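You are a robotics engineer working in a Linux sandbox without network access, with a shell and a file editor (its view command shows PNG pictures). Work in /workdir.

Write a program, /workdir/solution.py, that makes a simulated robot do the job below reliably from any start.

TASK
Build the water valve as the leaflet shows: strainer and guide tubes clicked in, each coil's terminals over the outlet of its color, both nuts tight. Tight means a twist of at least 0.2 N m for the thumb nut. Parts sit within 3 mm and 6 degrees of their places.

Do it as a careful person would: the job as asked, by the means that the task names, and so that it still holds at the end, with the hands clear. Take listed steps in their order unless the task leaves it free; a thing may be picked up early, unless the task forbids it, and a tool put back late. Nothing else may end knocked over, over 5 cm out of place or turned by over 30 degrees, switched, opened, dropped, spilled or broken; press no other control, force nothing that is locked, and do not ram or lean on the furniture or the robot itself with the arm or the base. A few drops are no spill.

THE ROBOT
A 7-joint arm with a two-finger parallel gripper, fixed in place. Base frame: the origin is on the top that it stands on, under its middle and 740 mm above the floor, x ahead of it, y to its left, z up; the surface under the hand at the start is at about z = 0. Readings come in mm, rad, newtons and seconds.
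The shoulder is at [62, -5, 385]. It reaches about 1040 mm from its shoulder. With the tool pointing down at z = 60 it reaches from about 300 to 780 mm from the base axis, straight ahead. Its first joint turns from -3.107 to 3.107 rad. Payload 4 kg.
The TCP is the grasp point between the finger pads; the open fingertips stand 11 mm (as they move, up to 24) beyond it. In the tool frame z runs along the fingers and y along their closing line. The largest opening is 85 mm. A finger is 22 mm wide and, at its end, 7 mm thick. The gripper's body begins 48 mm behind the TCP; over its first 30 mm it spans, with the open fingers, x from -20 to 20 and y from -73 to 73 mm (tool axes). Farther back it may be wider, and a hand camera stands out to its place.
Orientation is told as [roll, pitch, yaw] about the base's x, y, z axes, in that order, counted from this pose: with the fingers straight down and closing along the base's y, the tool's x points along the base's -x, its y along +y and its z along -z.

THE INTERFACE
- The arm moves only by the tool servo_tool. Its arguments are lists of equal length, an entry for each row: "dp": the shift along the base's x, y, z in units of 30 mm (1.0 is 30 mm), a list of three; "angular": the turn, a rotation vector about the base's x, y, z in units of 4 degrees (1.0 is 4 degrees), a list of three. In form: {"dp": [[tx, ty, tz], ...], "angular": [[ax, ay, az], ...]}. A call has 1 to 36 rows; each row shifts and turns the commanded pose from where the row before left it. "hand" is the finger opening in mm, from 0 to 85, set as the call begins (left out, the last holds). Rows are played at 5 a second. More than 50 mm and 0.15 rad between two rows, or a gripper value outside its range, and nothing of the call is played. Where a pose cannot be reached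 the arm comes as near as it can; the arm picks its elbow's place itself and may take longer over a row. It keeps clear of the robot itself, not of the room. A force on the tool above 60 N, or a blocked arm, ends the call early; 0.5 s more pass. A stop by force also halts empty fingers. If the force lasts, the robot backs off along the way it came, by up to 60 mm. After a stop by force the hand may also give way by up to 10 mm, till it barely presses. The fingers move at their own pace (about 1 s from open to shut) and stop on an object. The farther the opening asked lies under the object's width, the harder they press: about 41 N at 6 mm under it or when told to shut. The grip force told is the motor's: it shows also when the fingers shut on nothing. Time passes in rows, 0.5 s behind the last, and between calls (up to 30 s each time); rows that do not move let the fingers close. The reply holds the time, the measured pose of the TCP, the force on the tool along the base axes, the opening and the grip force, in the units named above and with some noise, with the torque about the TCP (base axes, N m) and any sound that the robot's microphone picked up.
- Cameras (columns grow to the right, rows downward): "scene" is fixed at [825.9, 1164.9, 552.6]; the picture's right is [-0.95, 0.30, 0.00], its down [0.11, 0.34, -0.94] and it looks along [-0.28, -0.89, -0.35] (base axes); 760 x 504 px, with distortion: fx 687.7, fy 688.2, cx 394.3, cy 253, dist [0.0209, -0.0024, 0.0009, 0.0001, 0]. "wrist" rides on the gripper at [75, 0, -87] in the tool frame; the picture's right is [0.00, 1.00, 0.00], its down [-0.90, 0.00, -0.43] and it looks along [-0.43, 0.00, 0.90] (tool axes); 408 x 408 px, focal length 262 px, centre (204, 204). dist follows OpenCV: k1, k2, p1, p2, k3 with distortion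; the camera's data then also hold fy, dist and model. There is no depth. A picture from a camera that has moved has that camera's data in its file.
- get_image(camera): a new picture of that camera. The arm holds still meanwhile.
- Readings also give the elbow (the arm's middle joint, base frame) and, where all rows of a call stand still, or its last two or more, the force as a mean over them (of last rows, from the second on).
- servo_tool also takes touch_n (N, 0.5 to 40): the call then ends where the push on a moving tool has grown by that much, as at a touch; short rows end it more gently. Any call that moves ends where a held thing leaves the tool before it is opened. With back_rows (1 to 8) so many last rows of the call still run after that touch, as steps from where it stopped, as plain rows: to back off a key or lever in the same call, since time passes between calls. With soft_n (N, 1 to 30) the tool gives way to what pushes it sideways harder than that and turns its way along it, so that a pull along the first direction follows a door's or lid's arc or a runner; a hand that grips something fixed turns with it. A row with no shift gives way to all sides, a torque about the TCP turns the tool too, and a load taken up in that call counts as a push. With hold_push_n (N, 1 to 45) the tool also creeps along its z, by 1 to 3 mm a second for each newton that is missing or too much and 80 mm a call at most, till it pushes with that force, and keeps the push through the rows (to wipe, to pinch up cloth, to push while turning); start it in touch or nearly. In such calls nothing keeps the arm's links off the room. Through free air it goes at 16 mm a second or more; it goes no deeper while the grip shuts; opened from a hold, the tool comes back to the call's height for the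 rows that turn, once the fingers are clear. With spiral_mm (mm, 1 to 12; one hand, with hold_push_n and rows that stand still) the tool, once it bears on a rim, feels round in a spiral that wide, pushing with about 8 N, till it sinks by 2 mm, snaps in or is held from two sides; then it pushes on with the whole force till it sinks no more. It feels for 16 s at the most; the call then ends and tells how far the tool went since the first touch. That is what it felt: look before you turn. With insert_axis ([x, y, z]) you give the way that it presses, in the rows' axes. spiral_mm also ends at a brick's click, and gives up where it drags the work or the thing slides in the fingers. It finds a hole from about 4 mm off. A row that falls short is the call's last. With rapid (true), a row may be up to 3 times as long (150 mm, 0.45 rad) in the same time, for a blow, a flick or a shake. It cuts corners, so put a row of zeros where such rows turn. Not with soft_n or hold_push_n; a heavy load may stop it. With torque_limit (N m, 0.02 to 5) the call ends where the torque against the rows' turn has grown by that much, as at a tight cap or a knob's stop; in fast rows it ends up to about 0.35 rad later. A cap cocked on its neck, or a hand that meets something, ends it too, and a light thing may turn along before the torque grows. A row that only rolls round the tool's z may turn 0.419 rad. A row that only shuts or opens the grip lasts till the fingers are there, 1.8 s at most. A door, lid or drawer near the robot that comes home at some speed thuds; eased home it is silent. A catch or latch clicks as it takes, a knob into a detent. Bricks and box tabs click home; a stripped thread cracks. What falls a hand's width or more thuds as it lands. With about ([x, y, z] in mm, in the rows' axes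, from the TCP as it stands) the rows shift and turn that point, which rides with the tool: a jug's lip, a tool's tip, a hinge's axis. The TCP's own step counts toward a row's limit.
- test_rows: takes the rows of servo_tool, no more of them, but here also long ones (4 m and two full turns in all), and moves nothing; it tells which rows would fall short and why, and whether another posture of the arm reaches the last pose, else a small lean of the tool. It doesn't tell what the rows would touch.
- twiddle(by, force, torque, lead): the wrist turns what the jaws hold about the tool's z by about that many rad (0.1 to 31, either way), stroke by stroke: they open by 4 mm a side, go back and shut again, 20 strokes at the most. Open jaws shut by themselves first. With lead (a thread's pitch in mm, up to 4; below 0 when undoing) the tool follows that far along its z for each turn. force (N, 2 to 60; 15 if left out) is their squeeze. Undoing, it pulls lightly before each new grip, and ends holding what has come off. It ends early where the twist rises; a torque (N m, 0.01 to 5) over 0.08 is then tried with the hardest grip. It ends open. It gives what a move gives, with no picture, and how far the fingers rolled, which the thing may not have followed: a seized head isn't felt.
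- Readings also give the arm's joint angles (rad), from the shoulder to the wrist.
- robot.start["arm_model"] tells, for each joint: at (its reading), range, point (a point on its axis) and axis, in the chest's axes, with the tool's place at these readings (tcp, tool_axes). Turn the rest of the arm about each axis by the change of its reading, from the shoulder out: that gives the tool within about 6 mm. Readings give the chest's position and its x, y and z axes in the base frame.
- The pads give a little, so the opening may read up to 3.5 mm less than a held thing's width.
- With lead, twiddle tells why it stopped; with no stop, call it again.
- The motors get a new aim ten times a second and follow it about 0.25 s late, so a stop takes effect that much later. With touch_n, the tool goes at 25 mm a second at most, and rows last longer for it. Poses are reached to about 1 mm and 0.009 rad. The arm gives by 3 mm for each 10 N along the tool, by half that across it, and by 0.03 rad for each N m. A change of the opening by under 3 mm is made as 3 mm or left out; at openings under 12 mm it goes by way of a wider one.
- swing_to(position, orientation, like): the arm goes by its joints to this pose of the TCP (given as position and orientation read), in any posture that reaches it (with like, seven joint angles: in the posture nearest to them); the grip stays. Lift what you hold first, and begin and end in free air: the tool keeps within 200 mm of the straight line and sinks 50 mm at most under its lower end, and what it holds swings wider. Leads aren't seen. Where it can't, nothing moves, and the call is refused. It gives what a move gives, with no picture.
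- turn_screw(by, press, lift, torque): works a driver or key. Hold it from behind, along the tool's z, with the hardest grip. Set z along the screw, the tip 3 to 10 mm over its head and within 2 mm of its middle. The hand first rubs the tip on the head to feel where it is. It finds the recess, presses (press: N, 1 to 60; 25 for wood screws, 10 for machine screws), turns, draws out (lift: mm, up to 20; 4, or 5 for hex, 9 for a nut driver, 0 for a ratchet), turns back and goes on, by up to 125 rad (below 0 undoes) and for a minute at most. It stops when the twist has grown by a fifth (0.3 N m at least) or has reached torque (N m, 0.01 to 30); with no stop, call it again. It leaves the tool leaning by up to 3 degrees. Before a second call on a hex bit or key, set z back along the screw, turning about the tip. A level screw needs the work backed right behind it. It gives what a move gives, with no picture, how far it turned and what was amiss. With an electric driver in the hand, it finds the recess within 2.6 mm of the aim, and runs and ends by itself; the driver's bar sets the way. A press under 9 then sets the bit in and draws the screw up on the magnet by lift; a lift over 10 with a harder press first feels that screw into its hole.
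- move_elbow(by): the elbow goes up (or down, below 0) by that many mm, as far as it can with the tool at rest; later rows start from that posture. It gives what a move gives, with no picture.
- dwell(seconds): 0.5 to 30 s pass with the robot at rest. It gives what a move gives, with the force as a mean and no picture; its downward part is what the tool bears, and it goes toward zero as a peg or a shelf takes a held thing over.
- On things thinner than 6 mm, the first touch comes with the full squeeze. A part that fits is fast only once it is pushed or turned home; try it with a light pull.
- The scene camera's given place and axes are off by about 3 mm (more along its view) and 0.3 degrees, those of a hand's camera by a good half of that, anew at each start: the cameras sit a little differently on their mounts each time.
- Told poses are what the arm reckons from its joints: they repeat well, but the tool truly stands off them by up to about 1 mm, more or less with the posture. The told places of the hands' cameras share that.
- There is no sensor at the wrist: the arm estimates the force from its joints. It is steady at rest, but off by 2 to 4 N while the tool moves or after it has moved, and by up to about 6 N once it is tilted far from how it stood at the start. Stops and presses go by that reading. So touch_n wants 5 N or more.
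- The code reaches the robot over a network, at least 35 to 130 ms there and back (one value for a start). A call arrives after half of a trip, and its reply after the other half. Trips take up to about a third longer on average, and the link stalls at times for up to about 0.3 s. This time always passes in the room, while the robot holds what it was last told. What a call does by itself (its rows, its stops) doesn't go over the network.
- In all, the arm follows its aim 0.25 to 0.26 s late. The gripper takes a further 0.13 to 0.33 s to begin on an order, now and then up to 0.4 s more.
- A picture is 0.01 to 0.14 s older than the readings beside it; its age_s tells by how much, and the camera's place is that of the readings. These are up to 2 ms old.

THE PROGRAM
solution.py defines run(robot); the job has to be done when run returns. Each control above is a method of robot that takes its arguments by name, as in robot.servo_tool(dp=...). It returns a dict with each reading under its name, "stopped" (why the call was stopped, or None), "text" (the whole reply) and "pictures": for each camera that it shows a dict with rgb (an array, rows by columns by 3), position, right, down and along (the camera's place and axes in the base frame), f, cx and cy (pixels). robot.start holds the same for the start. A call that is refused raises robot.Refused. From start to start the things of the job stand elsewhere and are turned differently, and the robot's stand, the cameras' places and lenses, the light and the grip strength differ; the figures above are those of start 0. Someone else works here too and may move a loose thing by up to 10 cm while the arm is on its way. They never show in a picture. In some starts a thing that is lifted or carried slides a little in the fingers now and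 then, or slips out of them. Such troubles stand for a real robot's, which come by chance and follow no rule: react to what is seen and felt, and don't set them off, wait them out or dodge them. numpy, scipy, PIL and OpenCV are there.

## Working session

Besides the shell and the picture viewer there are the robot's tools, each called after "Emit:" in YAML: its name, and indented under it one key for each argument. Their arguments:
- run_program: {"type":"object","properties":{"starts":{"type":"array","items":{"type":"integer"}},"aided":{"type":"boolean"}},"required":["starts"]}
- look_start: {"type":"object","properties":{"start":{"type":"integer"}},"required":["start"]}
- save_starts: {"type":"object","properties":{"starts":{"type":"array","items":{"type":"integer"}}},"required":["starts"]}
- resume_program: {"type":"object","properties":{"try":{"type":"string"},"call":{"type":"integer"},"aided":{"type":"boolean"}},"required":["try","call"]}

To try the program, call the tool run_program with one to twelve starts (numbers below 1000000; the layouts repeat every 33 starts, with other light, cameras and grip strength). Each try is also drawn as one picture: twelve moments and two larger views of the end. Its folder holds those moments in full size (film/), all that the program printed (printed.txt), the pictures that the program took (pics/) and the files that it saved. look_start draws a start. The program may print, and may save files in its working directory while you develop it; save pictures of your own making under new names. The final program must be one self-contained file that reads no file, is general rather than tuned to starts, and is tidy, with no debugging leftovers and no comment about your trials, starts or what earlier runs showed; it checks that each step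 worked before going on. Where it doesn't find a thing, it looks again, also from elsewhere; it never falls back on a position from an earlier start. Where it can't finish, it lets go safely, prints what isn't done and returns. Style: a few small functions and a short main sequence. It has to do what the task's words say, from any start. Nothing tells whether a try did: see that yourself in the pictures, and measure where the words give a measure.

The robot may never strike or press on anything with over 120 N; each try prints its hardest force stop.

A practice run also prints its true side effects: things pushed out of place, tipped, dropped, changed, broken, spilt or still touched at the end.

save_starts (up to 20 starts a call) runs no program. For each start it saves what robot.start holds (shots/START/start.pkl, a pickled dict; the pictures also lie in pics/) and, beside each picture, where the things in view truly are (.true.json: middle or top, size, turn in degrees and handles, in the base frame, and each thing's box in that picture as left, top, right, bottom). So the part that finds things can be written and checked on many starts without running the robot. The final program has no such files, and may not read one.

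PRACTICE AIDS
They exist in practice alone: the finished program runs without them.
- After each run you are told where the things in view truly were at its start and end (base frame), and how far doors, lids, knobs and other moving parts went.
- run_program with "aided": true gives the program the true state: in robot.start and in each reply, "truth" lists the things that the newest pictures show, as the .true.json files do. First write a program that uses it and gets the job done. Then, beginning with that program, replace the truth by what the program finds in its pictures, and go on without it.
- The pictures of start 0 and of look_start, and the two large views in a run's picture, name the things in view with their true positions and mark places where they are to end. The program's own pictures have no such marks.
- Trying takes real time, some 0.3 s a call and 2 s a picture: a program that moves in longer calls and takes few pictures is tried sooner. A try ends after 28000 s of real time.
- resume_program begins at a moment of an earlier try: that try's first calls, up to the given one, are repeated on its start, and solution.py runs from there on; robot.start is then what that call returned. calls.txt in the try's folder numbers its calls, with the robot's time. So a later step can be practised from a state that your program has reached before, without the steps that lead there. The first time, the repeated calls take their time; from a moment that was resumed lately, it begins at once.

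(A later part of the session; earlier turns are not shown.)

```bash
cd /workdir && wc -l src/*.py && cat src/10_geometry.py src/15_models.py
```

```text
  225 src/10_geometry.py
  103 src/15_models.py
  183 src/20_vision.py
  146 src/30_arm.py
  181 src/40_find.py
  122 src/50_grips.py
  960 total
"""Builds the three-way water valve of the leaflet.

Every thing is described by a few rings and boxes. The same shapes are matched to the edges and colours in the
pictures to find the things, and are used to keep the hand clear of them. Lengths are in mm, angles in rad,
and a pose is a 4 x 4 matrix.
"""
import collections
import copy
import functools
import heapq
import itertools

import cv2
import numpy as np
from scipy.spatial.transform import Rotation

# ---------------------------------------------------------------- poses

X, Y, Z = np.eye(3)
inv, norm, rad = np.linalg.inv, np.linalg.norm, np.radians


def unit(v):
    return v / np.maximum(norm(v, axis=-1, keepdims=True), 1e-9)


def wrap(angle):
    return (angle + np.pi) % (2 * np.pi) - np.pi


def shift(x=0.0, y=0.0, z=0.0):
    pose = np.eye(4)
    pose[:3, 3] = x, y, z
    return pose


def turn(rotation_vector):
    pose = np.eye(4)
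    pose[:3, :3] = cv2.Rodrigues(np.asarray(rotation_vector, float))[0]
    return pose


def apply(pose, points):
    return np.asarray(points, float) @ pose[:3, :3].T + pose[:3, 3]


def rotation_between(start, end):
    return Rotation.from_matrix(end[:3, :3] @ start[:3, :3].T).as_rotvec()


def ramp(value, zero, one):
    return np.clip((value - zero) / (one - zero), 0, 1)


def heading(vector):
    return np.arctan2(vector[1], vector[0])


def spread(low, high, step):
    """The middles of equal pieces of an interval, each about `step` long."""
    count = max(1, round((high - low) / step))
    return low + (np.arange(count) + 0.5) * (high - low) / count


# ---------------------------------------------------------------- shapes

class Ring:
    """A tube about the z axis of `pose`; with no bore it is a cylinder."""

    def __init__(self, radius, low, high, paint=None, bore=0.0, pose=np.eye(4), rims="TBt"):
        self.radius, self.low, self.high, self.paint, self.bore = radius, low, high, paint, bore
        self.pose, self.back, self.rims = pose, inv(pose), rims
        self.hull = np.vstack([self.circle(radius, z, max(3, radius / 4))[0] for z in (low, high)])

    def circle(self, radius, z, step):
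        angle = spread(0, 2 * np.pi, min(step / radius, 0.8))
        out = np.stack([np.cos(angle), np.sin(angle), 0 * angle], 1)
        return out * radius + Z * z, np.cross(Z, out)

    def edges(self, eye, step):
        """Points and directions on the rims (T, B: top and bottom; t, b: those of the bore) and the outline."""
        rims = {"T": (self.radius, self.high), "B": (self.radius, self.low),
                "t": (self.bore, self.high), "b": (self.bore, self.low)}
        found = [self.circle(*rims[key], step) for key in self.rims if rims[key][0]]
        away = norm(eye[:2])
        if away > self.radius and self.high - self.low > 3:
            z = spread(self.low, self.high, step)[:, None]
            for angle in heading(eye) + np.arccos(self.radius / away) * np.array([-1, 1]):
                found.append((self.radius * np.array([np.cos(angle), np.sin(angle), 0]) + Z * z, Z + 0 * z))
        return found

    def surface(self, step):
        faces = [(r, z) for r in spread(self.bore, self.radius, step) for z in (self.low, self.high)]
        side = [(self.radius, z) for z in spread(self.low, self.high, step)]
        return np.vstack([self.circle(r, z, step)[0] for r, z in faces + side])

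    def distance(self, p):
        gap = np.stack([norm(p[..., :2], axis=-1) - self.radius, np.maximum(self.low - p[..., 2], p[..., 2] - self.high)])
        return norm(np.maximum(gap, 0), axis=0) + np.minimum(gap.max(0), 0)

    def hides(self, eye, p, skin=0.2):
        ray = eye - p + 1e-9
        ends = (np.array([[self.low + skin], [self.high - skin]]) - p[:, 2]) / ray[:, 2]
        square, middle = (ray[:, :2] ** 2).sum(1), (p[:, :2] * ray[:, :2]).sum(1)
        half = np.sqrt(np.maximum(middle ** 2 - square * ((p[:, :2] ** 2).sum(1) - (self.radius - skin) ** 2), 0))
        enter = np.maximum(np.maximum(ends.min(0), (-middle - half) / square), 0)
        leave = np.minimum(np.minimum(ends.max(0), (-middle + half) / square), 1)
        widest = np.maximum(*(norm(p[:, :2] + ray[:, :2] * t[:, None], axis=1) for t in (enter, leave)))
        return (enter < leave) & (widest > self.bore + skin if self.bore else True)


class Box:
    """A box along the axes of `pose`, with round holes (x, y, radius) in its top."""

    def __init__(self, xs, ys, zs, paint=None, pose=np.eye(4), holes=()):
        self.ends = np.array([xs, ys, zs], float).T
        self.paint, self.pose, self.back, self.holes = paint, pose, inv(pose), holes
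        steps = np.array([step for step in itertools.product(np.linspace(0, 1, 7), repeat=3)
                          if np.isin(step, (0, 1)).sum() >= 2])
        self.hull = self.ends[0] + steps * (self.ends[1] - self.ends[0])

    def edges(self, eye, step):
        found = []
        for axis in range(3):
            run = spread(*self.ends[:, axis], step)
            sides = [[run] if i == axis else self.ends[:, i] for i in range(3)]
            thin = self.ends[1, 2] - self.ends[0, 2] <= 3
            if thin and axis == 2:
                continue
            if thin:
                sides[2] = sides[2][1:]
            for corner in itertools.product(*sides):
                found.append((np.stack(np.broadcast_arrays(*corner), 1), np.tile(np.eye(3)[axis], (len(run), 1))))
        for x, y, radius in self.holes:
            points, directions = Ring(radius, 0, 0).circle(radius, self.ends[1, 2], step)
            found.append((points + (x, y, 0), directions))
        return found

    def surface(self, step):
        runs = [spread(*self.ends[:, i], step) for i in range(3)]
        faces = [np.meshgrid(*[self.ends[:, i] if i == axis else runs[i] for i in range(3)]) for axis in range(3)]
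        return np.vstack([np.stack(face, -1).reshape(-1, 3) for face in faces])

    def distance(self, p):
        gap = np.maximum(self.ends[0] - p, p - self.ends[1])
        return norm(np.maximum(gap, 0), axis=-1) + np.minimum(gap.max(-1), 0)

    def hides(self, eye, p, skin=0.2):
        ends = (self.ends[:, None] + np.array([skin, -skin])[:, None, None] - p) / (eye - p + 1e-9)
        return np.maximum(ends.min(0).max(1), 0) < np.minimum(ends.max(0).min(1), 1)


class Shape:
    """A rigid body of rings and boxes. Its methods work in its own frame."""

    def __init__(self, *pieces, grain=3.0):
        self.pieces = pieces
        self.skin = np.vstack([apply(piece.pose, np.vstack([piece.surface(grain), piece.hull])) for piece in pieces])
        low, high = self.skin.min(0) - 1, self.skin.max(0) + 1
        self.bounds, self.middle = Box(*zip(low, high)), Z * (low + high) / 2
        self.size = norm(self.skin - self.middle, axis=1).max()
        painted = [(piece.paint, apply(piece.pose, piece.surface(grain * 0.6))) for piece in pieces if piece.paint]
        self.paints = [(paint, points[::len(points) // 200 + 1]) for paint, points in painted]

    def gap(self, points):
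        """How far the nearest of the points lies outside."""
        rough = self.bounds.distance(points)
        if rough.min() > 30:
            return rough.min()
        return min(piece.distance(apply(piece.back, points[rough <= 30])).min() for piece in self.pieces)

    def hides(self, eye, points):
        hidden = self.bounds.hides(eye, points)
        if hidden.any():
            both = np.vstack([eye, points[hidden]])
            local = [apply(piece.back, both) for piece in self.pieces]
            hidden[hidden] = np.any([piece.hides(p[0], p[1:]) for piece, p in zip(self.pieces, local)], axis=0)
        return hidden

    def outline(self, eye, step):
        """Points and directions of the edges that the eye sees."""
        found = [(apply(piece.pose, points), directions @ piece.pose[:3, :3].T)
                 for piece in self.pieces for points, directions in piece.edges(apply(piece.back, eye), step)]
        points, directions = (np.vstack(column) for column in zip(*found))
        seen = ~self.hides(eye, points)
        return points[seen], directions[seen]


class Thing:
    """A shape at a pose in the base frame."""

    def __init__(self, kind, pose):
        self.kind, self.shape, self.pose = kind, SHAPES[kind], pose
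        self.evidence = self.weight = 0.0

    @property
    def middle(self):
        return apply(self.pose, self.shape.middle)

    @property
    def skin(self):
        return apply(self.pose, self.shape.skin)

    @property
    def tilt(self):
        return np.arccos(np.clip(self.pose[2, 2], -1, 1))

    def moved(self, offset, rotation=0 * Z):
        """The thing shifted, and turned about its middle."""
        return Thing(self.kind, shift(*self.middle + offset) @ turn(rotation) @ shift(*-self.middle) @ self.pose)

    def hides(self, eye, points):
        back = inv(self.pose)
        return self.shape.hides(apply(back, eye), apply(back, points))


def clearance(points, things, enough=30.0):
    """How far the points keep from the things and from the table, up to `enough`."""
    least = min(enough, points[:, 2].min() + 4)
    for thing in things:
        offsets = points - thing.middle
        near = np.einsum("ij,ij->i", offsets, offsets) < (thing.shape.size + enough) ** 2
        if near.any():
            least = min(least, thing.shape.gap(apply(inv(thing.pose), points[near])))
    return least


# ---------------------------------------------------------------- the things

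# The valve's frame lies on the table under the middle seat: x runs along the seats, y towards the inlet.
SEATS = {"blue": -46.0, "green": 0.0, "brown": 46.0}
STUDS = (-84.0, 84.0)
INLET = (0.0, 52.0)


def valve_shape():
    pieces = [Box((-99.5, 99.5), (-49.5, 69.5), (0, 3)), Box((-67.7, 67.7), (-19.7, 19.7), (3, 28)),
              Ring(14, 3, 34, "brass", 9.5, shift(*INLET), "Tt"),
              Ring(7.5, -40, -19, None, 0, shift(0, 0, 15) @ turn(X * rad(90)), "")]
    for colour, x in SEATS.items():
        outlet = shift(x, 0, 15) @ turn(X * rad(90))
        pieces += [Ring(17.6, 28, 35, None, 12.4, shift(x)), Ring(4.4, 28, 30, None, 0, shift(x), "T"),
                   Ring(7, 19, 35, None, 0, outlet, ""), Ring(8.1, 35, 41, colour, 0, outlet)]
    for x in STUDS:
        pieces += [Ring(5.5, 3, 76, None, 0, shift(x), "T"), Ring(2.9, 76, 96, None, 0, shift(x), ""),
                   Box(sorted(np.sign(x) * np.array([99.5, 122])), (-11.7, 11.7), (0, 3))]
    return Shape(*pieces)


def coil_shape(colour):
    """The terminals point along -y."""
    return Shape(Ring(14.6, 0, 14.7, colour, 7.7, rims="Bb"), Ring(15, 14.7, 23.3, None, 7.7, rims="B"),
                 Ring(14.9, 23.3, 27.5, colour, 7.7), Box((-9, 9), (-22.2, -11), (1.5, 11.7), colour),
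                 Box((-7.8, -1.2), (-30.3, -22.2), (6, 7)), Box((1.2, 7.8), (-30.3, -22.2), (6, 7)))


# A part's frame lies under its axis, with z up as it sits in the valve.
SHAPES = {
    "strainer": Shape(Ring(8.5, 0, 14, None, rims="B"), Ring(12.8, 14, 17, "red"), Ring(8.2, 17, 28, "red", 4.7)),
    "diaphragm": Shape(Ring(12, 0, 2, "black"), Ring(7.8, 2, 15, "white", 5.5)),
    "plunger": Shape(Ring(4.75, 0, 1.5, "black", rims="B"), Ring(4.75, 1.5, 32), Ring(3.3, 32, 34, "white", rims="T")),
    "tube": Shape(Ring(11.7, 0, 3.8, "white", 8.5, rims="Bb"), Ring(17, 3.8, 7.5, "white", 8.5, rims="TB"),
                  Ring(11.5, 7.5, 16, "white", rims="T"), Ring(7.2, 16, 49.5)),
    **{colour + " coil": coil_shape(colour) for colour in SEATS},
    "yoke": Shape(Box((-98, 98), (-14.7, 14.7), (0, 2.5), "white",
                      holes=[(x, 0, 8.4) for x in SEATS.values()] + [(x, 0, 3.8) for x in STUDS]),
                  Box((-40, 40), (-14.7, -13), (2.5, 14)), Box((-40, 40), (13, 14.7), (2.5, 14))),
    "nut": Shape(Ring(6, 0, 6.2, "brass", 3.3, rims="Bb"), Ring(12.1, 6.2, 17.2, "brass", 3.3)),
    "valve": valve_shape(),
    "holder": Shape(Box((-90, 90), (-22.5, 22.5), (0, 4.5), "white"), Ring(13, 4.5, 16, None, 9.5, shift(67.5)),
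                    *[Ring(9, 4.5, 16, None, 5.5, shift(x)) for x in (-67.5, -22.5, 22.5)]),
    "leaflet": Shape(Box((-210, 210), (0, 300), (-3, 0), "white", turn(X * rad(62))), grain=20),
    "prop": Shape(Box((-205, 205), (30, 195), (0, 50)), Box((-205, 205), (75, 165), (50, 135)), grain=50),
    "wall": Shape(Box((-1500, 1500), (195, 700), (0, 1000)), grain=250),
    "stand": Shape(Box((-330, 118), (-140, 140), (0, 110)), grain=50),
}

DOWN = np.diag([-1.0, 1, -1, 1])
HAND = Shape(Ring(39, -190, -97), Ring(50, -350, -190),
             Box((-58, -35), (-16, 16), (-118, -79)), Box((35, 78), (-48, 48), (-166, -134)),
             Box((60, 95), (-16, 16), (-119, -81)), Box((35, 60), (-6, 6), (-128, -104)), grain=12)


def fingertip(width):
    """How far beyond the TCP the fingers end at this opening."""
    return np.sqrt(57 ** 2 - (width / 2 - 6) ** 2) - 32.8


@functools.cache
def fingers(width):
    """The pads, the links behind them and the palm, in the tool's frame."""
    tip, pad = fingertip(width), width / 2
    spans = [(11, pad, pad + 6.5, tip - 37.5, tip), (11, pad + 6.5, pad + 14, tip - 40, tip - 6),
             (14, pad + 1, pad + 19, tip - 58, tip - 35), (14, pad + 1, pad + 33, tip - 62, tip - 43),
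             (20, pad * 0.6, pad + 16, tip - 75, tip - 53), (14, 30, 62 + pad / 4, -96, tip - 60)]
    return Shape(*[Box((-x, x), sorted((side * inner, side * outer)), (back, front))
                   for x, inner, outer, back, front in spans for side in (-1, 1)],
                 Box((-20, 20), (-42, 42), (-100, -47)), grain=6)


def hand_skin(width):
    return np.vstack([fingers(round(width)).skin, HAND.skin])


Part = collections.namedtuple("Part", "count paint tilts least")
PARTS = {**{colour + " coil": Part(1, colour, (0,), 0.36) for colour in SEATS},
         "strainer": Part(1, "red", (0, 110), 0.36), "nut": Part(2, "brass", (0,), 0.36),
         "tube": Part(3, "white", (0, 103), 0.33), "yoke": Part(1, "white", (0,), 0.45),
         "holder": Part(1, "white", (0,), 0.45), "diaphragm": Part(3, "white", (0,), 0.5),
         "plunger": Part(3, None, (0, 90), 0.38)}

# Where the pads may take a part: its width there, the stretch of its axis that is so wide, and the height that the
# pads must stay above. A part goes into the valve by its first hold.
Hold = collections.namedtuple("Hold", "width low high above")
HOLDS = {**{colour + " coil": [Hold(30, 0, 27.5, 15)] for colour in SEATS},
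         "strainer": [Hold(16.4, 17, 28, 18.5), Hold(25.6, 14, 17, 2)],
         "diaphragm": [Hold(15.6, 2, 15, 8), Hold(15.6, 2, 15, 3.5)],
         "plunger": [Hold(9.5, 0, 32, 20), Hold(9.5, 0, 32, 4)],
         "tube": [Hold(14.4, 16, 49.5, 18), Hold(34, 3.8, 7.5, 2)],
         "yoke": [Hold(29.4, 0, 14, 3)], "nut": [Hold(24.2, 6.2, 17.2, 7)]}

# The leaflet's steps: each part, its place in the valve's frame, and how far above that it is still clear.
Step = collections.namedtuple("Step", "kind place entry")
STEPS = [Step("strainer", (*INLET, 20), 14), *[Step("diaphragm", (x, 0, 30), 5) for x in SEATS.values()],
         *[Step("plunger", (x, 0, 32), 13) for x in SEATS.values()],
         *[Step("tube", (x, 0, 31.2), 35) for x in SEATS.values()],
         *[Step(colour + " coil", (x, 0, 47.2), 33.5) for colour, x in SEATS.items()],
         Step("yoke", (0, 0, 76), 20), *[Step("nut", (x, 0, 78.5), 17.5) for x in STUDS]]
```

```bash
cd /workdir && cat src/20_vision.py src/30_arm.py
```

```text
# ---------------------------------------------------------------- pictures

class Camera:
    """A pinhole camera; `free` is 1 where the hand is not in the way."""

    def __init__(self, picture):
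        self.focal = np.array([picture["f"], picture.get("fy", picture["f"])])
        self.centre = np.array([picture["cx"], picture["cy"]]) - 0.5
        axes = np.array([picture[name] for name in ("right", "down", "along")]).T
        self.pose = shift(*picture["position"]) @ turn(Rotation.from_matrix(axes).as_rotvec())
        self.free = np.ones(picture["rgb"].shape[:2], np.float32)

    @property
    def eye(self):
        return self.pose[:3, 3]

    def at(self, pose):
        moved = copy.copy(self)
        moved.pose = pose
        return moved

    def project(self, points):
        local = (points - self.eye) @ self.pose[:3, :3]
        return local[..., :2] / np.maximum(local[..., 2:], 1) * self.focal + self.centre

    def ground(self, pixels, z):
        """Where the rays through these pixels meet the height z."""
        flat = (np.asarray(pixels, float) - self.centre) / self.focal
        rays = np.concatenate([flat, np.ones_like(flat[..., :1])], -1) @ self.pose[:3, :3].T
        return self.eye + rays * (z - self.eye[2]) / np.minimum(rays[..., 2:], -1e-3)

    def pixel_size(self, point):
        return norm(point - self.eye, axis=-1) / self.focal[0]

    def cover(self, image, pieces, pose, border=2):
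        """Blanks what these pieces of a shape cover in the image."""
        for piece in pieces:
            corners = apply(pose @ piece.pose, piece.hull)
            corners = corners[(corners - self.eye) @ self.pose[:3, 2] > 15]
            if len(corners):
                hull = cv2.convexHull(self.project(corners).round().astype(np.int32))
                cv2.fillConvexPoly(image, hull, 0)
                cv2.polylines(image, [hull], True, 0, 2 * border)

    def sees(self, points, others=()):
        seen = sample(self.free, self.project(points)) > 0.9
        for other in others:
            if seen.any():
                seen[seen] = ~other.hides(self.eye, points[seen])
        return seen


class View(Camera):
    """A picture with its camera."""

    def __init__(self, picture):
        super().__init__(picture)
        self.rgb = picture["rgb"].astype(np.float32)
        if "dist" in picture:
            lens = np.array([[self.focal[0], 0, self.centre[0]], [0, self.focal[1], self.centre[1]], [0, 0, 1]])
            self.rgb = cv2.undistort(self.rgb, lens, np.asarray(picture["dist"], float))
        self.smooth = cv2.GaussianBlur(self.rgb, (0, 0), 0.6)
        level = np.log(self.smooth + 8)
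        self.chroma = level[..., ::2] - level[..., 1:2]
        self.fields, self.paints = {}, {}

    def tell_paints(self, wood):
        """How well each pixel's colour goes with each paint. `wood` is the table's chroma in this camera."""
        red, blue = (self.chroma - wood).transpose(2, 0, 1)
        warm = red + 0.48 * blue
        light = (self.smooth[..., 1] + 8) / (cv2.medianBlur(self.rgb[..., 1].astype(np.uint8), 51) + 8.0)
        paints = {"red": ramp(warm, 0.25, 0.45),
                  "brown": ramp(warm, 0.04, 0.12) * ramp(warm, 0.5, 0.38) * ramp(blue, -0.4, -0.25),
                  "green": ramp(warm, -0.08, -0.2) * ramp(red, -0.05, -0.15) * ramp(blue, 0.25, 0.15),
                  "blue": ramp(blue, 0.35, 0.45),
                  "brass": ramp(blue, -0.17, -0.32) * ramp(red, -0.22, -0.12) * ramp(warm, 0.15, 0.05),
                  "white": ramp(blue, 0.05, 0.17) * ramp(blue, 0.48, 0.38) * ramp(abs(warm), 0.14, 0.07),
                  "black": ramp(light, 0.85, 0.55) * ramp(abs(warm), 0.2, 0.1)}
        self.paints = {name: paint.astype(np.float32) for name, paint in paints.items()}

    def edge_field(self, blur):
        """Each pixel's edge as the cosine and sine of twice its direction, near 0 where there is no sharp edge."""
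        if not self.fields:
            dx, dy = (cv2.Scharr(np.log(self.smooth + 30), -1, *order, scale=1 / 32) for order in ((1, 0), (0, 1)))
            shading = sum((cv2.GaussianBlur(slope, (0, 0), 3.5) ** 2).sum(2) for slope in (dx, dy))
            xx, yy, xy = (dx * dx).sum(2), (dy * dy).sum(2), (dx * dy).sum(2)
            sharp = ramp(shading / (xx + yy + 1e-9), 0.7, 0.25) * self.free / (xx + yy + 0.035 ** 2)
            self.fields[0] = np.dstack([(yy - xx) * sharp, -2 * xy * sharp])
        if blur not in self.fields:
            self.fields[blur] = cv2.GaussianBlur(self.fields[0], (0, 0), blur)
        return self.fields[blur]


def sample(image, pixels):
    if not pixels.size:
        return np.zeros(pixels.shape[:-1] + image.shape[2:])
    grid = np.asarray(pixels, np.float32).reshape(-1, pixels.shape[-2], 2)
    return cv2.remap(image, grid, None, cv2.INTER_LINEAR).reshape(pixels.shape[:-1] + image.shape[2:])


def blobs(mask, least=3):
    _, _, stats, centres = cv2.connectedComponentsWithStats(mask.astype(np.uint8))
    return centres[1:][stats[1:, cv2.CC_STAT_AREA] >= least]


def seen_edges(thing, view, others, spacing):
    """The thing's edge points (own frame) that nothing hides, their directions in the picture, and their share."""
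    step = spacing * view.pixel_size(thing.middle)
    points, directions = thing.shape.outline(apply(inv(thing.pose), view.eye), step)
    placed = apply(thing.pose, points)
    along = view.project(apply(thing.pose, points + 0.01 * directions)) - view.project(placed)
    seen = view.sees(placed, others)
    return points[seen], unit(along[seen]), seen.mean()


def edge_scores(thing, view, others=(), shifts=np.zeros((1, 3)), blur=0, spacing=2.0):
    """How well the thing's edges lie on the picture's for each shift, and the share and the number of them seen."""
    points, along, share = seen_edges(thing, view, others, spacing)
    if len(points) < 6:
        return np.zeros(len(shifts)), 0.0, 0
    field = sample(view.edge_field(blur), view.project(apply(thing.pose, points) + shifts[:, None]))
    doubled = np.stack([along[:, 0] ** 2 - along[:, 1] ** 2, 2 * along[:, 0] * along[:, 1]], 1)
    return field.reshape(len(shifts), -1) @ doubled.ravel() / len(points), share, len(points)


def square(reach, step):
    run = np.arange(-round(reach / step), round(reach / step) + 1) * step
    return np.array([(x, y, 0.0) for x in run for y in run])


def nearest_edges(view, pixels, across, reach):
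    """How far across each point the clearest near edge lies in the picture, and how clear it is."""
    run = np.arange(-reach - 0.75, reach + 0.76, 0.25)
    line = pixels[:, None] + across[:, None] * run[:, None]
    beside = (across @ [[0, 1], [-1, 0]])[:, None]
    values = sum(sample(view.smooth, line + k * beside) for k in (-1, 0, 1)) / 3
    slope, run = norm(values[:, 4:] - values[:, :-4], axis=2), run[3:-3]
    before, here, after = slope[:, :-2], slope[:, 1:-1], slope[:, 2:]
    worth = ((here >= before) & (here > after)) * np.sqrt(here) * np.exp(-(run / reach) ** 2)
    best = np.arange(len(pixels)), worth.argmax(1)
    between = (before - after)[best] / np.minimum((before - 2 * here + after)[best], -1e-6) / 2
    strength = here[best] / (values.mean((1, 2)) + 30)
    return run[best[1]] + 0.25 * between, (worth[best] > 0) * strength ** 2 / (strength ** 2 + 0.08 ** 2)


def slack(x=0.0, y=0.0, z=0.0, roll=0.0, pitch=0.0, yaw=0.0):
    """The ways in which a pose may be off, and by how much: one shift and turn to a row. Angles are in degrees."""
    rows = np.diag([x, y, z, rad(roll), rad(pitch), rad(yaw)])
    return rows[rows.any(1)]


def refine(thing, views, play, others=(), reaches=(3, 2, 1.5, 1.5), mount=slack(), spacing=2.0):
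    """Moves a thing, within its `play`, till its edges lie on the pictures'.

    The camera may be off on its `mount`, too. Returns the thing and the camera's true pose in its told frame.
    """
    def moved(amounts):
        own, camera = amounts[:len(play)] @ play, amounts[len(play):] @ mount
        return thing.moved(own[:3], own[3:]), shift(*camera[:3]) @ turn(camera[3:])

    amounts = np.zeros(len(play) + len(mount))
    for reach in reaches:
        (now, offset), rows = moved(amounts), []
        nudged = [moved(amounts + step) for step in 0.01 * np.eye(len(amounts))]
        for view in views:
            camera = view.at(view.pose @ offset)
            points, along, _ = seen_edges(now, camera, others, spacing)
            if len(points) >= 6:
                across, pixels = along @ [[0, 1], [-1, 0]], camera.project(apply(now.pose, points))
                slopes = [((view.at(view.pose @ nudge).project(apply(other.pose, points)) - pixels) * across).sum(1)
                          for other, nudge in nudged]
                rows.append(np.column_stack([*nearest_edges(view, pixels, across, reach), np.transpose(slopes) / 0.01]))
        if not rows:
            break
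        table, step = np.vstack(rows), 0 * amounts
        gaps, clear, slopes = table[:, 0], table[:, 1], table[:, 2:]
        for _ in range(8):
            weighted = slopes.T * clear / (1 + ((gaps - slopes @ step) * 2.5 / reach) ** 2) ** 2
            step = np.linalg.solve(weighted @ slopes + np.eye(len(amounts)), weighted @ gaps - amounts)
        amounts += step
    return moved(amounts)


# ---------------------------------------------------------------- the arm

class Trouble(Exception):
    """A step that did not work."""


def line(start, goal, step=40.0):
    """Poses along a straight line, one row apart."""
    way, rotation = goal[:3, 3] - start[:3, 3], rotation_between(start, goal)
    count = int(max(norm(way) / step, norm(rotation) / 0.13)) + 1
    return [shift(*start[:3, 3] + way * t) @ turn(rotation * t) @ shift(*-start[:3, 3]) @ start
            for t in np.arange(1, count + 1) / count]


class Joints:
    """Foretells what the arm's joints do when the tool follows a path."""

    def __init__(self, start):
        model, chest = start["arm_model"], np.array(start["chest position"])
        self.points, self.axes = model["point"] + chest, unit(np.array(model["axis"]))
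        self.zero, self.limits = np.array(model["at"]), np.array(model["range"])
        self.tool = shift(*model["tcp"] + chest) @ turn(Rotation.from_matrix(model["tool_axes"]).inv().as_rotvec())
        self.pivot = shift(*self.points[0, :2])
        self.shoulder = np.append(self.points[0, :2], self.points[1, 2])
        self.wrist = apply(inv(self.tool), self.points[5])

    def forward(self, angles):
        """The tool's pose, and a point and the axis of each joint."""
        pose, points, axes = np.eye(4), [], []
        for point, axis, angle in zip(self.points, self.axes, angles - self.zero):
            points.append(pose[:3, :3] @ point + pose[:3, 3])
            axes.append(pose[:3, :3] @ axis)
            hinge = turn(axis * angle)
            hinge[:3, 3] = point - hinge[:3, :3] @ point
            pose = pose @ hinge
        return pose @ self.tool, np.array(points), np.array(axes)

    def within_reach(self, pose):
        return 258 < norm(apply(pose, self.wrist) - self.shoulder) < 724

    def follow(self, angles, path, things=()):
        """The angles at the end of the path; None if a joint comes to its stop or the forearm near a thing."""
        room = np.minimum(0.06, np.abs(self.limits - angles[:, None]).min(1) - 0.005)
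        for goal in path:
            for _ in range(2):
                pose, points, axes = self.forward(angles)
                slopes = np.hstack([np.cross(axes, pose[:3, 3] - points) / 300, axes])
                error = np.append((goal[:3, 3] - pose[:3, 3]) / 300, rotation_between(pose, goal))
                angles = angles + slopes @ np.linalg.solve(slopes.T @ slopes + 1e-4 * np.eye(6), error)
            stopped = (angles < self.limits[:, 0] + room) | (angles > self.limits[:, 1] - room)
            if norm(error) > 0.03 or stopped.any() or clearance(np.linspace(*points[[3, 5]], 9), things, 70) < 65:
                return None
        return angles

    def polar(self, pose):
        """A tool pose as radius, bearing, height, lean (two numbers) and spin about the first joint's axis."""
        pose = inv(self.pivot) @ pose
        local = turn(-Z * heading(pose[:3, 3])) @ pose
        lean = unit(np.cross(-Z, local[:3, 2])) * np.arccos(np.clip(-local[2, 2], -1, 1))
        return np.array([local[0, 3], heading(pose[:3, 3]), pose[2, 3], *lean[:2], heading((turn(-lean) @ local)[:3, 0])])

    def from_polar(self, radius, bearing, height, lean_x, lean_y, spin):
        return (self.pivot @ turn(Z * bearing) @ shift(radius, 0, height) @ turn([lean_x, lean_y, 0])
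                @ turn(Z * (spin + np.pi)) @ DOWN)

    def sweep(self, start, goal, turns):
        """Poses that go round the base from start to goal, one row apart, with so many extra turns of the wrist."""
        first = self.polar(start)
        change = self.polar(goal) - first + np.eye(6)[5] * 2 * np.pi * turns
        count = 1
        while True:
            path = [self.from_polar(*first + change * t) for t in np.arange(1, count + 1) / count]
            longest = max(abs(change[5]) / count / 3, *(max(norm(b[:3, 3] - a[:3, 3]) / 47, norm(rotation_between(a, b)) / 0.143)
                                                        for a, b in zip([start] + path, path)))
            if longest <= 1:
                return path
            count = max(count + 1, int(count * longest))


class Arm:
    """The robot with its latest readings."""

    def __init__(self, robot):
        self.robot, self.reading, self.joints = robot, robot.start, Joints(robot.start)
        self.offset = np.eye(4)
        self.heard = ""

    @property
    def pose(self):
        rotation = Rotation.from_euler("xyz", self.reading["orientation"]).as_rotvec()
        return shift(*self.reading["position"]) @ turn(rotation) @ DOWN

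    @property
    def width(self):
        return self.reading["width"]

    @property
    def angles(self):
        return np.array(self.reading["joint angles"])

    def call(self, control, **arguments):
        self.reading = getattr(self.robot, control)(**arguments)
        self.heard += self.reading["text"]
        return self.reading["stopped"]

    def play(self, path, **options):
        """Moves through the poses, one to a row. Returns why it was stopped, or None."""
        steps = list(zip([self.pose] + path, path))
        for first in range(0, len(steps), 36):
            rows = steps[first:first + 36]
            stopped = self.call("servo_tool", dp=[((b[:3, 3] - a[:3, 3]) / 30).tolist() for a, b in rows],
                                angular=[(rotation_between(a, b) / rad(4)).tolist() for a, b in rows], **options)
            if stopped:
                return stopped
        return None

    def set_fingers(self, width):
        self.play([self.pose], hand=float(width))

    def view(self, picture=None):
        view = View(picture or self.robot.get_image(camera="wrist")["pictures"]["wrist"])
        view.pose = view.pose @ self.offset
        view.cover(view.free, fingers(round(self.width)).pieces, self.pose)
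        return view

    def plan(self, start, angles, goal, skin, things):
        """A clear path up, round and down to the goal, and the joint angles there; None if there is none."""
        spin = self.joints.polar(goal)[5] - self.joints.polar(start)[5]
        for height in (0, 140, 200, 270, 350):
            high_start, high_goal = (shift(z=max(0, height - pose[2, 3])) @ pose for pose in (start, goal))
            ends = [clearance(apply(pose, skin), things) for pose in (high_start, high_goal)]
            if min(ends) < 12 and height < 350:
                continue
            rise = line(start, high_start) if height > start[2, 3] else []
            sink = line(high_goal, goal) if height > goal[2, 3] else []
            for turns in sorted((-1, 0, 1), key=lambda k: abs(spin + 2 * np.pi * k)):
                if abs(angles[6] + spin + 2 * np.pi * turns) > 4.2:
                    continue
                across = self.joints.sweep(high_start, high_goal, turns)
                if all(clearance(apply(pose, skin), things) > min(25, min(ends) - 1) for pose in across):
                    end = self.joints.follow(angles, rise + across + sink, things)
                    if end is not None and all(clearance(apply(pose, skin), things) > 0 for pose in rise + sink):
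                        return rise + across + sink, end
        return None
```

```bash
cd /workdir && cat src/40_find.py src/50_grips.py
```

```text
# ---------------------------------------------------------------- finding things

def best_shifts(guesses, view, shifts, others=(), blur=1.0, spacing=3.0):
    """The guesses, each shifted to where its edges lie best on the picture's; those that explain most come first."""
    tried = []
    for guess in guesses:
        scores, _, count = edge_scores(guess, view, others, apply(turn(Z * heading(guess.pose[:, 0])), shifts), blur, spacing)
        offset = apply(turn(Z * heading(guess.pose[:, 0])), shifts[scores.argmax()])
        tried.append(((scores.max() - 0.15) * count, guess.moved(offset)))
    return [thing for gain, thing in sorted(tried, key=lambda entry: -entry[0]) if gain > 0]


def clearest(things, view, play):
    """Refines the things and gives the one that fits best, if it fits well."""
    fitted = [refine(thing, [view], play)[0] for thing in things]
    rated = [(np.sqrt(share) * scores[0], thing) for thing in fitted for scores, share, _ in [edge_scores(thing, view)]]
    score, thing = max(rated, key=lambda entry: entry[0], default=(0, None))
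    return thing if score > 0.3 else None


def find_valve(view):
    """Tries the valve's body at every blue or green spot, taking that for one of its outlets."""
    red, green, blue = np.log(view.smooth + 20).transpose(2, 0, 1)
    masks = {"green": green - np.maximum(red, blue) > 0.08, "blue": (blue - red > 0.4) & (blue > green)}
    guesses = [Thing("valve", shift(*spot[:2]) @ turn(Z * yaw) @ shift(-SEATS[colour], 39))
               for colour, mask in masks.items() for spot in view.ground(blobs(mask), 17) if 150 < norm(spot[:2]) < 850
               for yaw in rad(np.arange(0, 360, 5))]
    facing = [guess for guess in guesses if guess.pose[:3, 1] @ unit(guess.pose[:3, 3]) > -0.1]
    return clearest(best_shifts(facing, view, square(9, 3))[:6], view, slack(10, 10, yaw=5))


def find_beside(valve, kind, place, view):
    """Looks for the leaflet or the holder in a wide field about a place beside the valve."""
    guesses = [Thing(kind, valve.pose @ shift(*place) @ turn(Z * yaw)) for yaw in rad(np.arange(-24, 25, 2))]
    return clearest(best_shifts(guesses, view, square(160, 4), blur=1.2)[:2], view, slack(10, 10, yaw=5))


def paint_score(part, view, others):
    """How well the picture has the part's colours where the part would show them."""
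    shares = []
    for paint, points in part.shape.paints:
        points = apply(part.pose, points)
        points = points[view.sees(points, [part, *others])]
        if len(points) > 5:
            shares.append(sample(view.paints[paint], view.project(points)).mean())
    return np.mean(shares) if shares else 0.5


def match(part, view, others, leeway=0):
    """How well a part matches a picture, within some leeway, and how much that picture has to say about it."""
    size = view.pixel_size(part.middle)
    if size > 2.2 or not view.sees(apply(part.pose, part.shape.skin[::40])).any():
        return 0.0, 0.0
    shifts = square(leeway, 0.7 * size)
    scores, share, _ = edge_scores(part, view, others, shifts)
    paint = paint_score(part.moved(shifts[scores.argmax()]), view, others)
    return scores.max() * (0.3 + 0.7 * ramp(paint, 0, 0.6)), ramp(share, 0.3, 1) ** 2 / max(size, 0.7) ** 2


@functools.cache
def resting(kind, tilt):
    """The part's pose as it rests over the origin with its axis tilted by so many degrees."""
    pose = turn(X * rad(tilt))
    return shift(*-apply(pose, SHAPES[kind].middle)[:2], -apply(pose, SHAPES[kind].skin)[:, 2].min()) @ pose


def has_heading(part):
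    return part.kind in ("yoke", "holder") or "coil" in part.kind or 0.1 < part.tilt < 3


def spots(view, kind, known):
    """Pixels, the likeliest first, with this colour and with edges in several directions, outside the known things."""
    free = view.free.copy()
    for thing in known:
        on_plate = thing.kind in ("valve", "holder") and SHAPES[kind].size < 25
        view.cover(free, thing.shape.pieces[int(on_plate):], thing.pose, 3)
    field = view.edge_field(0) * (ramp(norm(view.edge_field(0), axis=2), 0.25, 0.6) * free)[..., None]
    size = 4 / view.pixel_size(view.ground(view.centre, 0))
    corner = cv2.GaussianBlur(norm(field, axis=2), (0, 0), size) - norm(cv2.GaussianBlur(field, (0, 0), size), axis=2)
    level = cv2.GaussianBlur(corner * free * view.paints.get(PARTS[kind].paint, 1), (0, 0), size)
    while level.max() > 0.025:
        pixel = cv2.minMaxLoc(level)[3]
        cv2.circle(level, pixel, round(5 * size), 0, -1)
        yield np.array(pixel)


def overlap(one, other):
    """Whether two things claim the same room."""
    return norm(one.middle - other.middle) < one.shape.size + other.shape.size and any(
        clearance(a.skin[::4], [b], 1) < -2.5 or b.kind != "valve" and b.shape.bounds.distance(apply(inv(b.pose), a.middle)) < 0
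        for a, b in ((one, other), (other, one)))


class Bench:
    """What is known of the things on the table."""

    def __init__(self, valve, leaflet):
        self.fixed = [valve, leaflet, Thing("prop", leaflet.pose), Thing("wall", leaflet.pose), Thing("stand", np.eye(4))]
        self.valve, self.built, self.loose, self.guesses, self.views = valve, [], [], [], []

    @property
    def things(self):
        return self.fixed + self.built + self.loose

    def besides(self, part):
        return [thing for thing in self.things if thing is not part and (thing not in self.loose or not overlap(thing, part))]

    def floor(self, point):
        """The height of the table, or of the plate that lies there."""
        for thing in self.things:
            plate = thing.shape.pieces[0]
            if thing.kind in ("valve", "holder") and plate.distance(apply(inv(thing.pose), point) * (1, 1, 0)) <= 0:
                return plate.ends[1, 2]
        return 0.0

    def weigh(self, part, view):
        score, weight = match(part, view, self.besides(part), leeway=3)
        part.evidence += weight * (score - PARTS[part.kind].least)
        part.weight += weight
        return score

    def search(self, view, kind, pixel):
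        """The ways in which a part of this kind may rest at this pixel."""
        for tilt in PARTS[kind].tilts:
            rest = Thing(kind, resting(kind, tilt))
            floor = self.floor(view.ground(pixel, rest.middle[2])) * (kind != "holder")
            place = view.ground(pixel, rest.middle[2] + floor)
            guess, size = rest.moved((*place[:2], floor)), view.pixel_size(place)
            if rest.shape.size > 50:
                shifts = np.array([(x, y, 0) for x in np.arange(-96, 97, 4) for y in np.arange(-21, 22, 3)])
                guesses = [guess.moved(0, Z * yaw) for yaw in rad(np.arange(0, 180 if kind == "yoke" else 360, 4))]
                guesses = best_shifts(guesses, view, shifts, blur=1.5, spacing=7)[:3]
                guesses = best_shifts(guesses, view, square(3, size))[:1]
            else:
                guesses = [guess.moved(0, Z * yaw) for yaw in rad(np.arange(0, 360 if has_heading(guess) else 1, 15))]
                guesses = best_shifts(guesses, view, square(16, 1.7 * size))[:1]
            for guess in guesses:
                guess = guess.moved(Z * (self.floor(guess.middle) - floor) * (kind != "holder"))
                yield refine(guess, [view], slack(4, 4, yaw=8 * has_heading(guess)))[0]

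    def choose(self):
        """Keeps the guesses that explain most and leave each other room."""
        self.guesses = [guess for guess in self.guesses if guess.evidence > -0.3]
        self.loose = []
        for guess in sorted(self.guesses, key=lambda guess: -guess.evidence * guess.shape.size):
            if guess.evidence > 0.01 and not any(overlap(guess, part) for part in self.loose):
                self.loose.append(guess)

    def sure(self, kind):
        return sum(part.kind == kind and part.evidence > 0.2 for part in self.loose)

    def missing(self, kind):
        return PARTS[kind].count - self.sure(kind) - sum(part.kind == kind for part in self.built)

    def take_in(self, view):
        """Weighs what is known against a new picture, and looks for further parts in it."""
        self.views.append(view)
        scores = {guess: self.weigh(guess, view) for guess in self.guesses}
        self.choose()
        for kind, spec in PARTS.items():
            known = self.fixed + self.built + [part for part in self.loose if part.evidence > 0.2 or
                                               scores.get(part, 1) > PARTS[part.kind].least + 0.1]
            places = ((pixel, view.ground(pixel, 12)) for pixel in spots(view, kind, known))
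            for pixel, place in itertools.islice(places, 12 * (self.missing(kind) > 0)):
                if view.pixel_size(place) > 2 or not self.within(place) or clearance(place[None], [p for p in self.loose if p.kind == kind and p not in scores], 20) < 15:
                    continue
                self.n += 1
                for part in self.search(view, kind, pixel):
                    fits = not any(overlap(part, thing) for thing in self.fixed + self.built)
                    score, weight = match(part, view, self.besides(part))
                    if fits and weight and score > spec.least - 0.04:
                        for earlier in self.views:
                            self.weigh(part, earlier)
                        self.guesses.append(part)
                        self.choose()

    def within(self, points):
        """Whether points lie in the field about the valve in which parts are looked for."""
        return norm(apply(inv(self.valve.pose), points)[..., :2] / (600, 430), axis=-1) < 1


# ---------------------------------------------------------------- choosing grips

Grip = collections.namedtuple("Grip", "tool width opening cost")


def lean_of(tool):
    return np.arccos(np.clip(-tool[2, 2], -1, 1))


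def own_turns(kind):
    """The turns about its axis that leave a part the same."""
    return [0.0] if "coil" in kind else [0.0, np.pi] if kind == "yoke" else rad(np.arange(0, 360, 15))


def pinch(part, hold, turned, floor, aside):
    """The tool's pose in the part's frame that, so turned, puts most of the hold between the pads, and how much."""
    tip = fingertip(hold.width)
    corners = apply(turned, [(x, y, z) for x in (-11, 11) for y in np.array([-1, 1]) * (hold.width / 2 + 9)
                             for z in (tip, tip - 37)])
    x, depth, z = (grid.ravel() for grid in np.meshgrid(np.arange(-8, 9, 2), np.arange(0, 10, 1.5),
                                                        np.arange(max(hold.low - 8, hold.above), hold.high + 1)))
    origins = Z * z[:, None] - apply(turned, np.stack([x, 0 * x, tip - depth], 1))
    free = ((origins[:, 2] + corners[:, 2].min() >= hold.above - 0.01)
            & (apply(part.pose, origins)[:, 2] + (corners @ part.pose[2, :3]).min() >= floor + 2))
    axis = (Z * spread(hold.low, hold.high, 1)[:, None] - origins[:, None]) @ turned[:3, :3]
    inside = np.minimum(11 - abs(axis[..., 0]), np.minimum(tip - axis[..., 2] + 2, axis[..., 2] - tip + 37))
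    held = ramp(inside, 1.5, 4).mean(1) * (hold.high - hold.low) * free
    best = np.argmax(held - 0.3 * abs(x - aside) - 100 * ~free)
    return shift(*origins[best]) @ turned, held[best]


def grips(part, hold, floor, most_lean):
    """Ways to take a part, whatever is around it. The tool may lean from the part's axis about the closing line."""
    spins = rad(np.arange(0, 360, 15)) if len(own_turns(part.kind)) > 2 else (0.0, np.pi)
    for spin, lean in itertools.product(spins, rad(np.arange(-120, 121, 7.5))):
        turned = turn(Z * spin) @ turn(Y * lean) @ DOWN
        placed = part.pose @ turned
        if abs(lean) <= most_lean and lean_of(placed) < rad(66) and abs(placed[2, 1]) < 0.5 and placed[2, 0] > -0.6:
            yield turned, 3 * abs(lean) + 2 * lean_of(placed) ** 2 + 8 * abs(placed[2, 1])


def room_cost(tool, width, opening, things):
    """The price of little room for the hand, open and shut; infinite where there is none."""
    skin = apply(tool, np.vstack([hand_skin(opening), fingers(round(width)).skin[:300]]))
    room = clearance(skin, things, 9)
    return 4 * ((9 - room) / 6) ** 2 if room > 1.5 and skin[:, 2].min() > 1.5 else np.inf


def cheapest(options, price):
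    """Options in the order of their whole cost. Each comes with a first cost, and `price` adds the rest lazily."""
    queue = [(cost, False, number, option) for number, (option, cost) in enumerate(options)]
    heapq.heapify(queue)
    while queue and queue[0][0] < np.inf:
        cost, priced, number, option = heapq.heappop(queue)
        if priced:
            yield option, cost
        else:
            option, extra = price(option)
            heapq.heappush(queue, (cost + extra, True, number, option))


def way_cost(arm, start, goal):
    change = arm.joints.polar(goal) - arm.joints.polar(start)
    return 0.25 * abs(change[5]) + 0.25 * norm(change[3:5]) + norm(goal[:3, 3] - start[:3, 3]) / 800


def pick_options(arm, bench, part, hold, most_lean):
    """Grips that have room where the part lies, the best first."""
    others, floor = bench.besides(part), bench.floor(part.middle)

    def price(option):
        turned, aside = option
        tool, held = pinch(part, hold, turned, floor, aside)
        placed = part.pose @ tool
        wanted = min(9, 0.8 * (hold.high - max(hold.low, hold.above)))
        if held < 0.5 * wanted or not all(arm.joints.within_reach(placed @ shift(z=-back)) for back in (0, BACK)):
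            return None, np.inf
        for extra in (18, 10):
            cost = room_cost(placed, hold.width, hold.width + extra, others) + (extra < 18)
            if cost < 1.5:
                break
        return Grip(tool, hold.width, hold.width + extra, 0), cost + 4 * max(0, 1 - held / wanted)

    return cheapest([((turned, aside), cost + abs(aside) / 5 + way_cost(arm, arm.pose, part.pose @ turned))
                     for turned, cost in grips(part, hold, floor, most_lean) for aside in (0, -6, 6)], price)


def put_options(arm, start, grip, poses, things):
    """Of the poses in which a part may be put, those that leave the hand room, the best first."""
    def price(pose):
        tool = pose @ grip.tool
        if not all(arm.joints.within_reach(shift(z=up) @ tool) for up in (0, 90)):
            return None, np.inf
        return pose, room_cost(tool, grip.width, grip.width + 9, things)

    return cheapest([(pose, way_cost(arm, start, pose @ grip.tool)) for pose in poses], price)


def carried(grip, kind):
    """The skin of the hand with the part in it."""
    return np.vstack([hand_skin(grip.width), apply(inv(grip.tool), SHAPES[kind].skin[::4])])


def plan_move(arm, bench, part, hold, most_lean, poses, entry):
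    """A grip by which the arm can take the part and bring it to one of the poses, with the path to look at it from."""
    others = bench.besides(part)
    for grip, cost in itertools.islice(pick_options(arm, bench, part, hold, most_lean), 25):
        tool = part.pose @ grip.tool
        puts = [pose for pose, _ in itertools.islice(put_options(arm, tool, grip, poses, others), 5)]
        look = puts and arm.plan(arm.pose, arm.angles, tool @ shift(z=-BACK), hand_skin(grip.opening), bench.things)
        angles = arm.joints.follow(look[1], line(tool @ shift(z=-BACK), tool)) if look else None
        if angles is not None:
            for pose in puts:
                way = arm.plan(tool, angles, shift(z=entry + 5) @ pose @ grip.tool, carried(grip, part.kind), others)
                if way and arm.joints.follow(way[1], [pose @ grip.tool]) is not None:
                    return grip._replace(cost=cost), look[0], pose, way
    return None


BACK = 50
```

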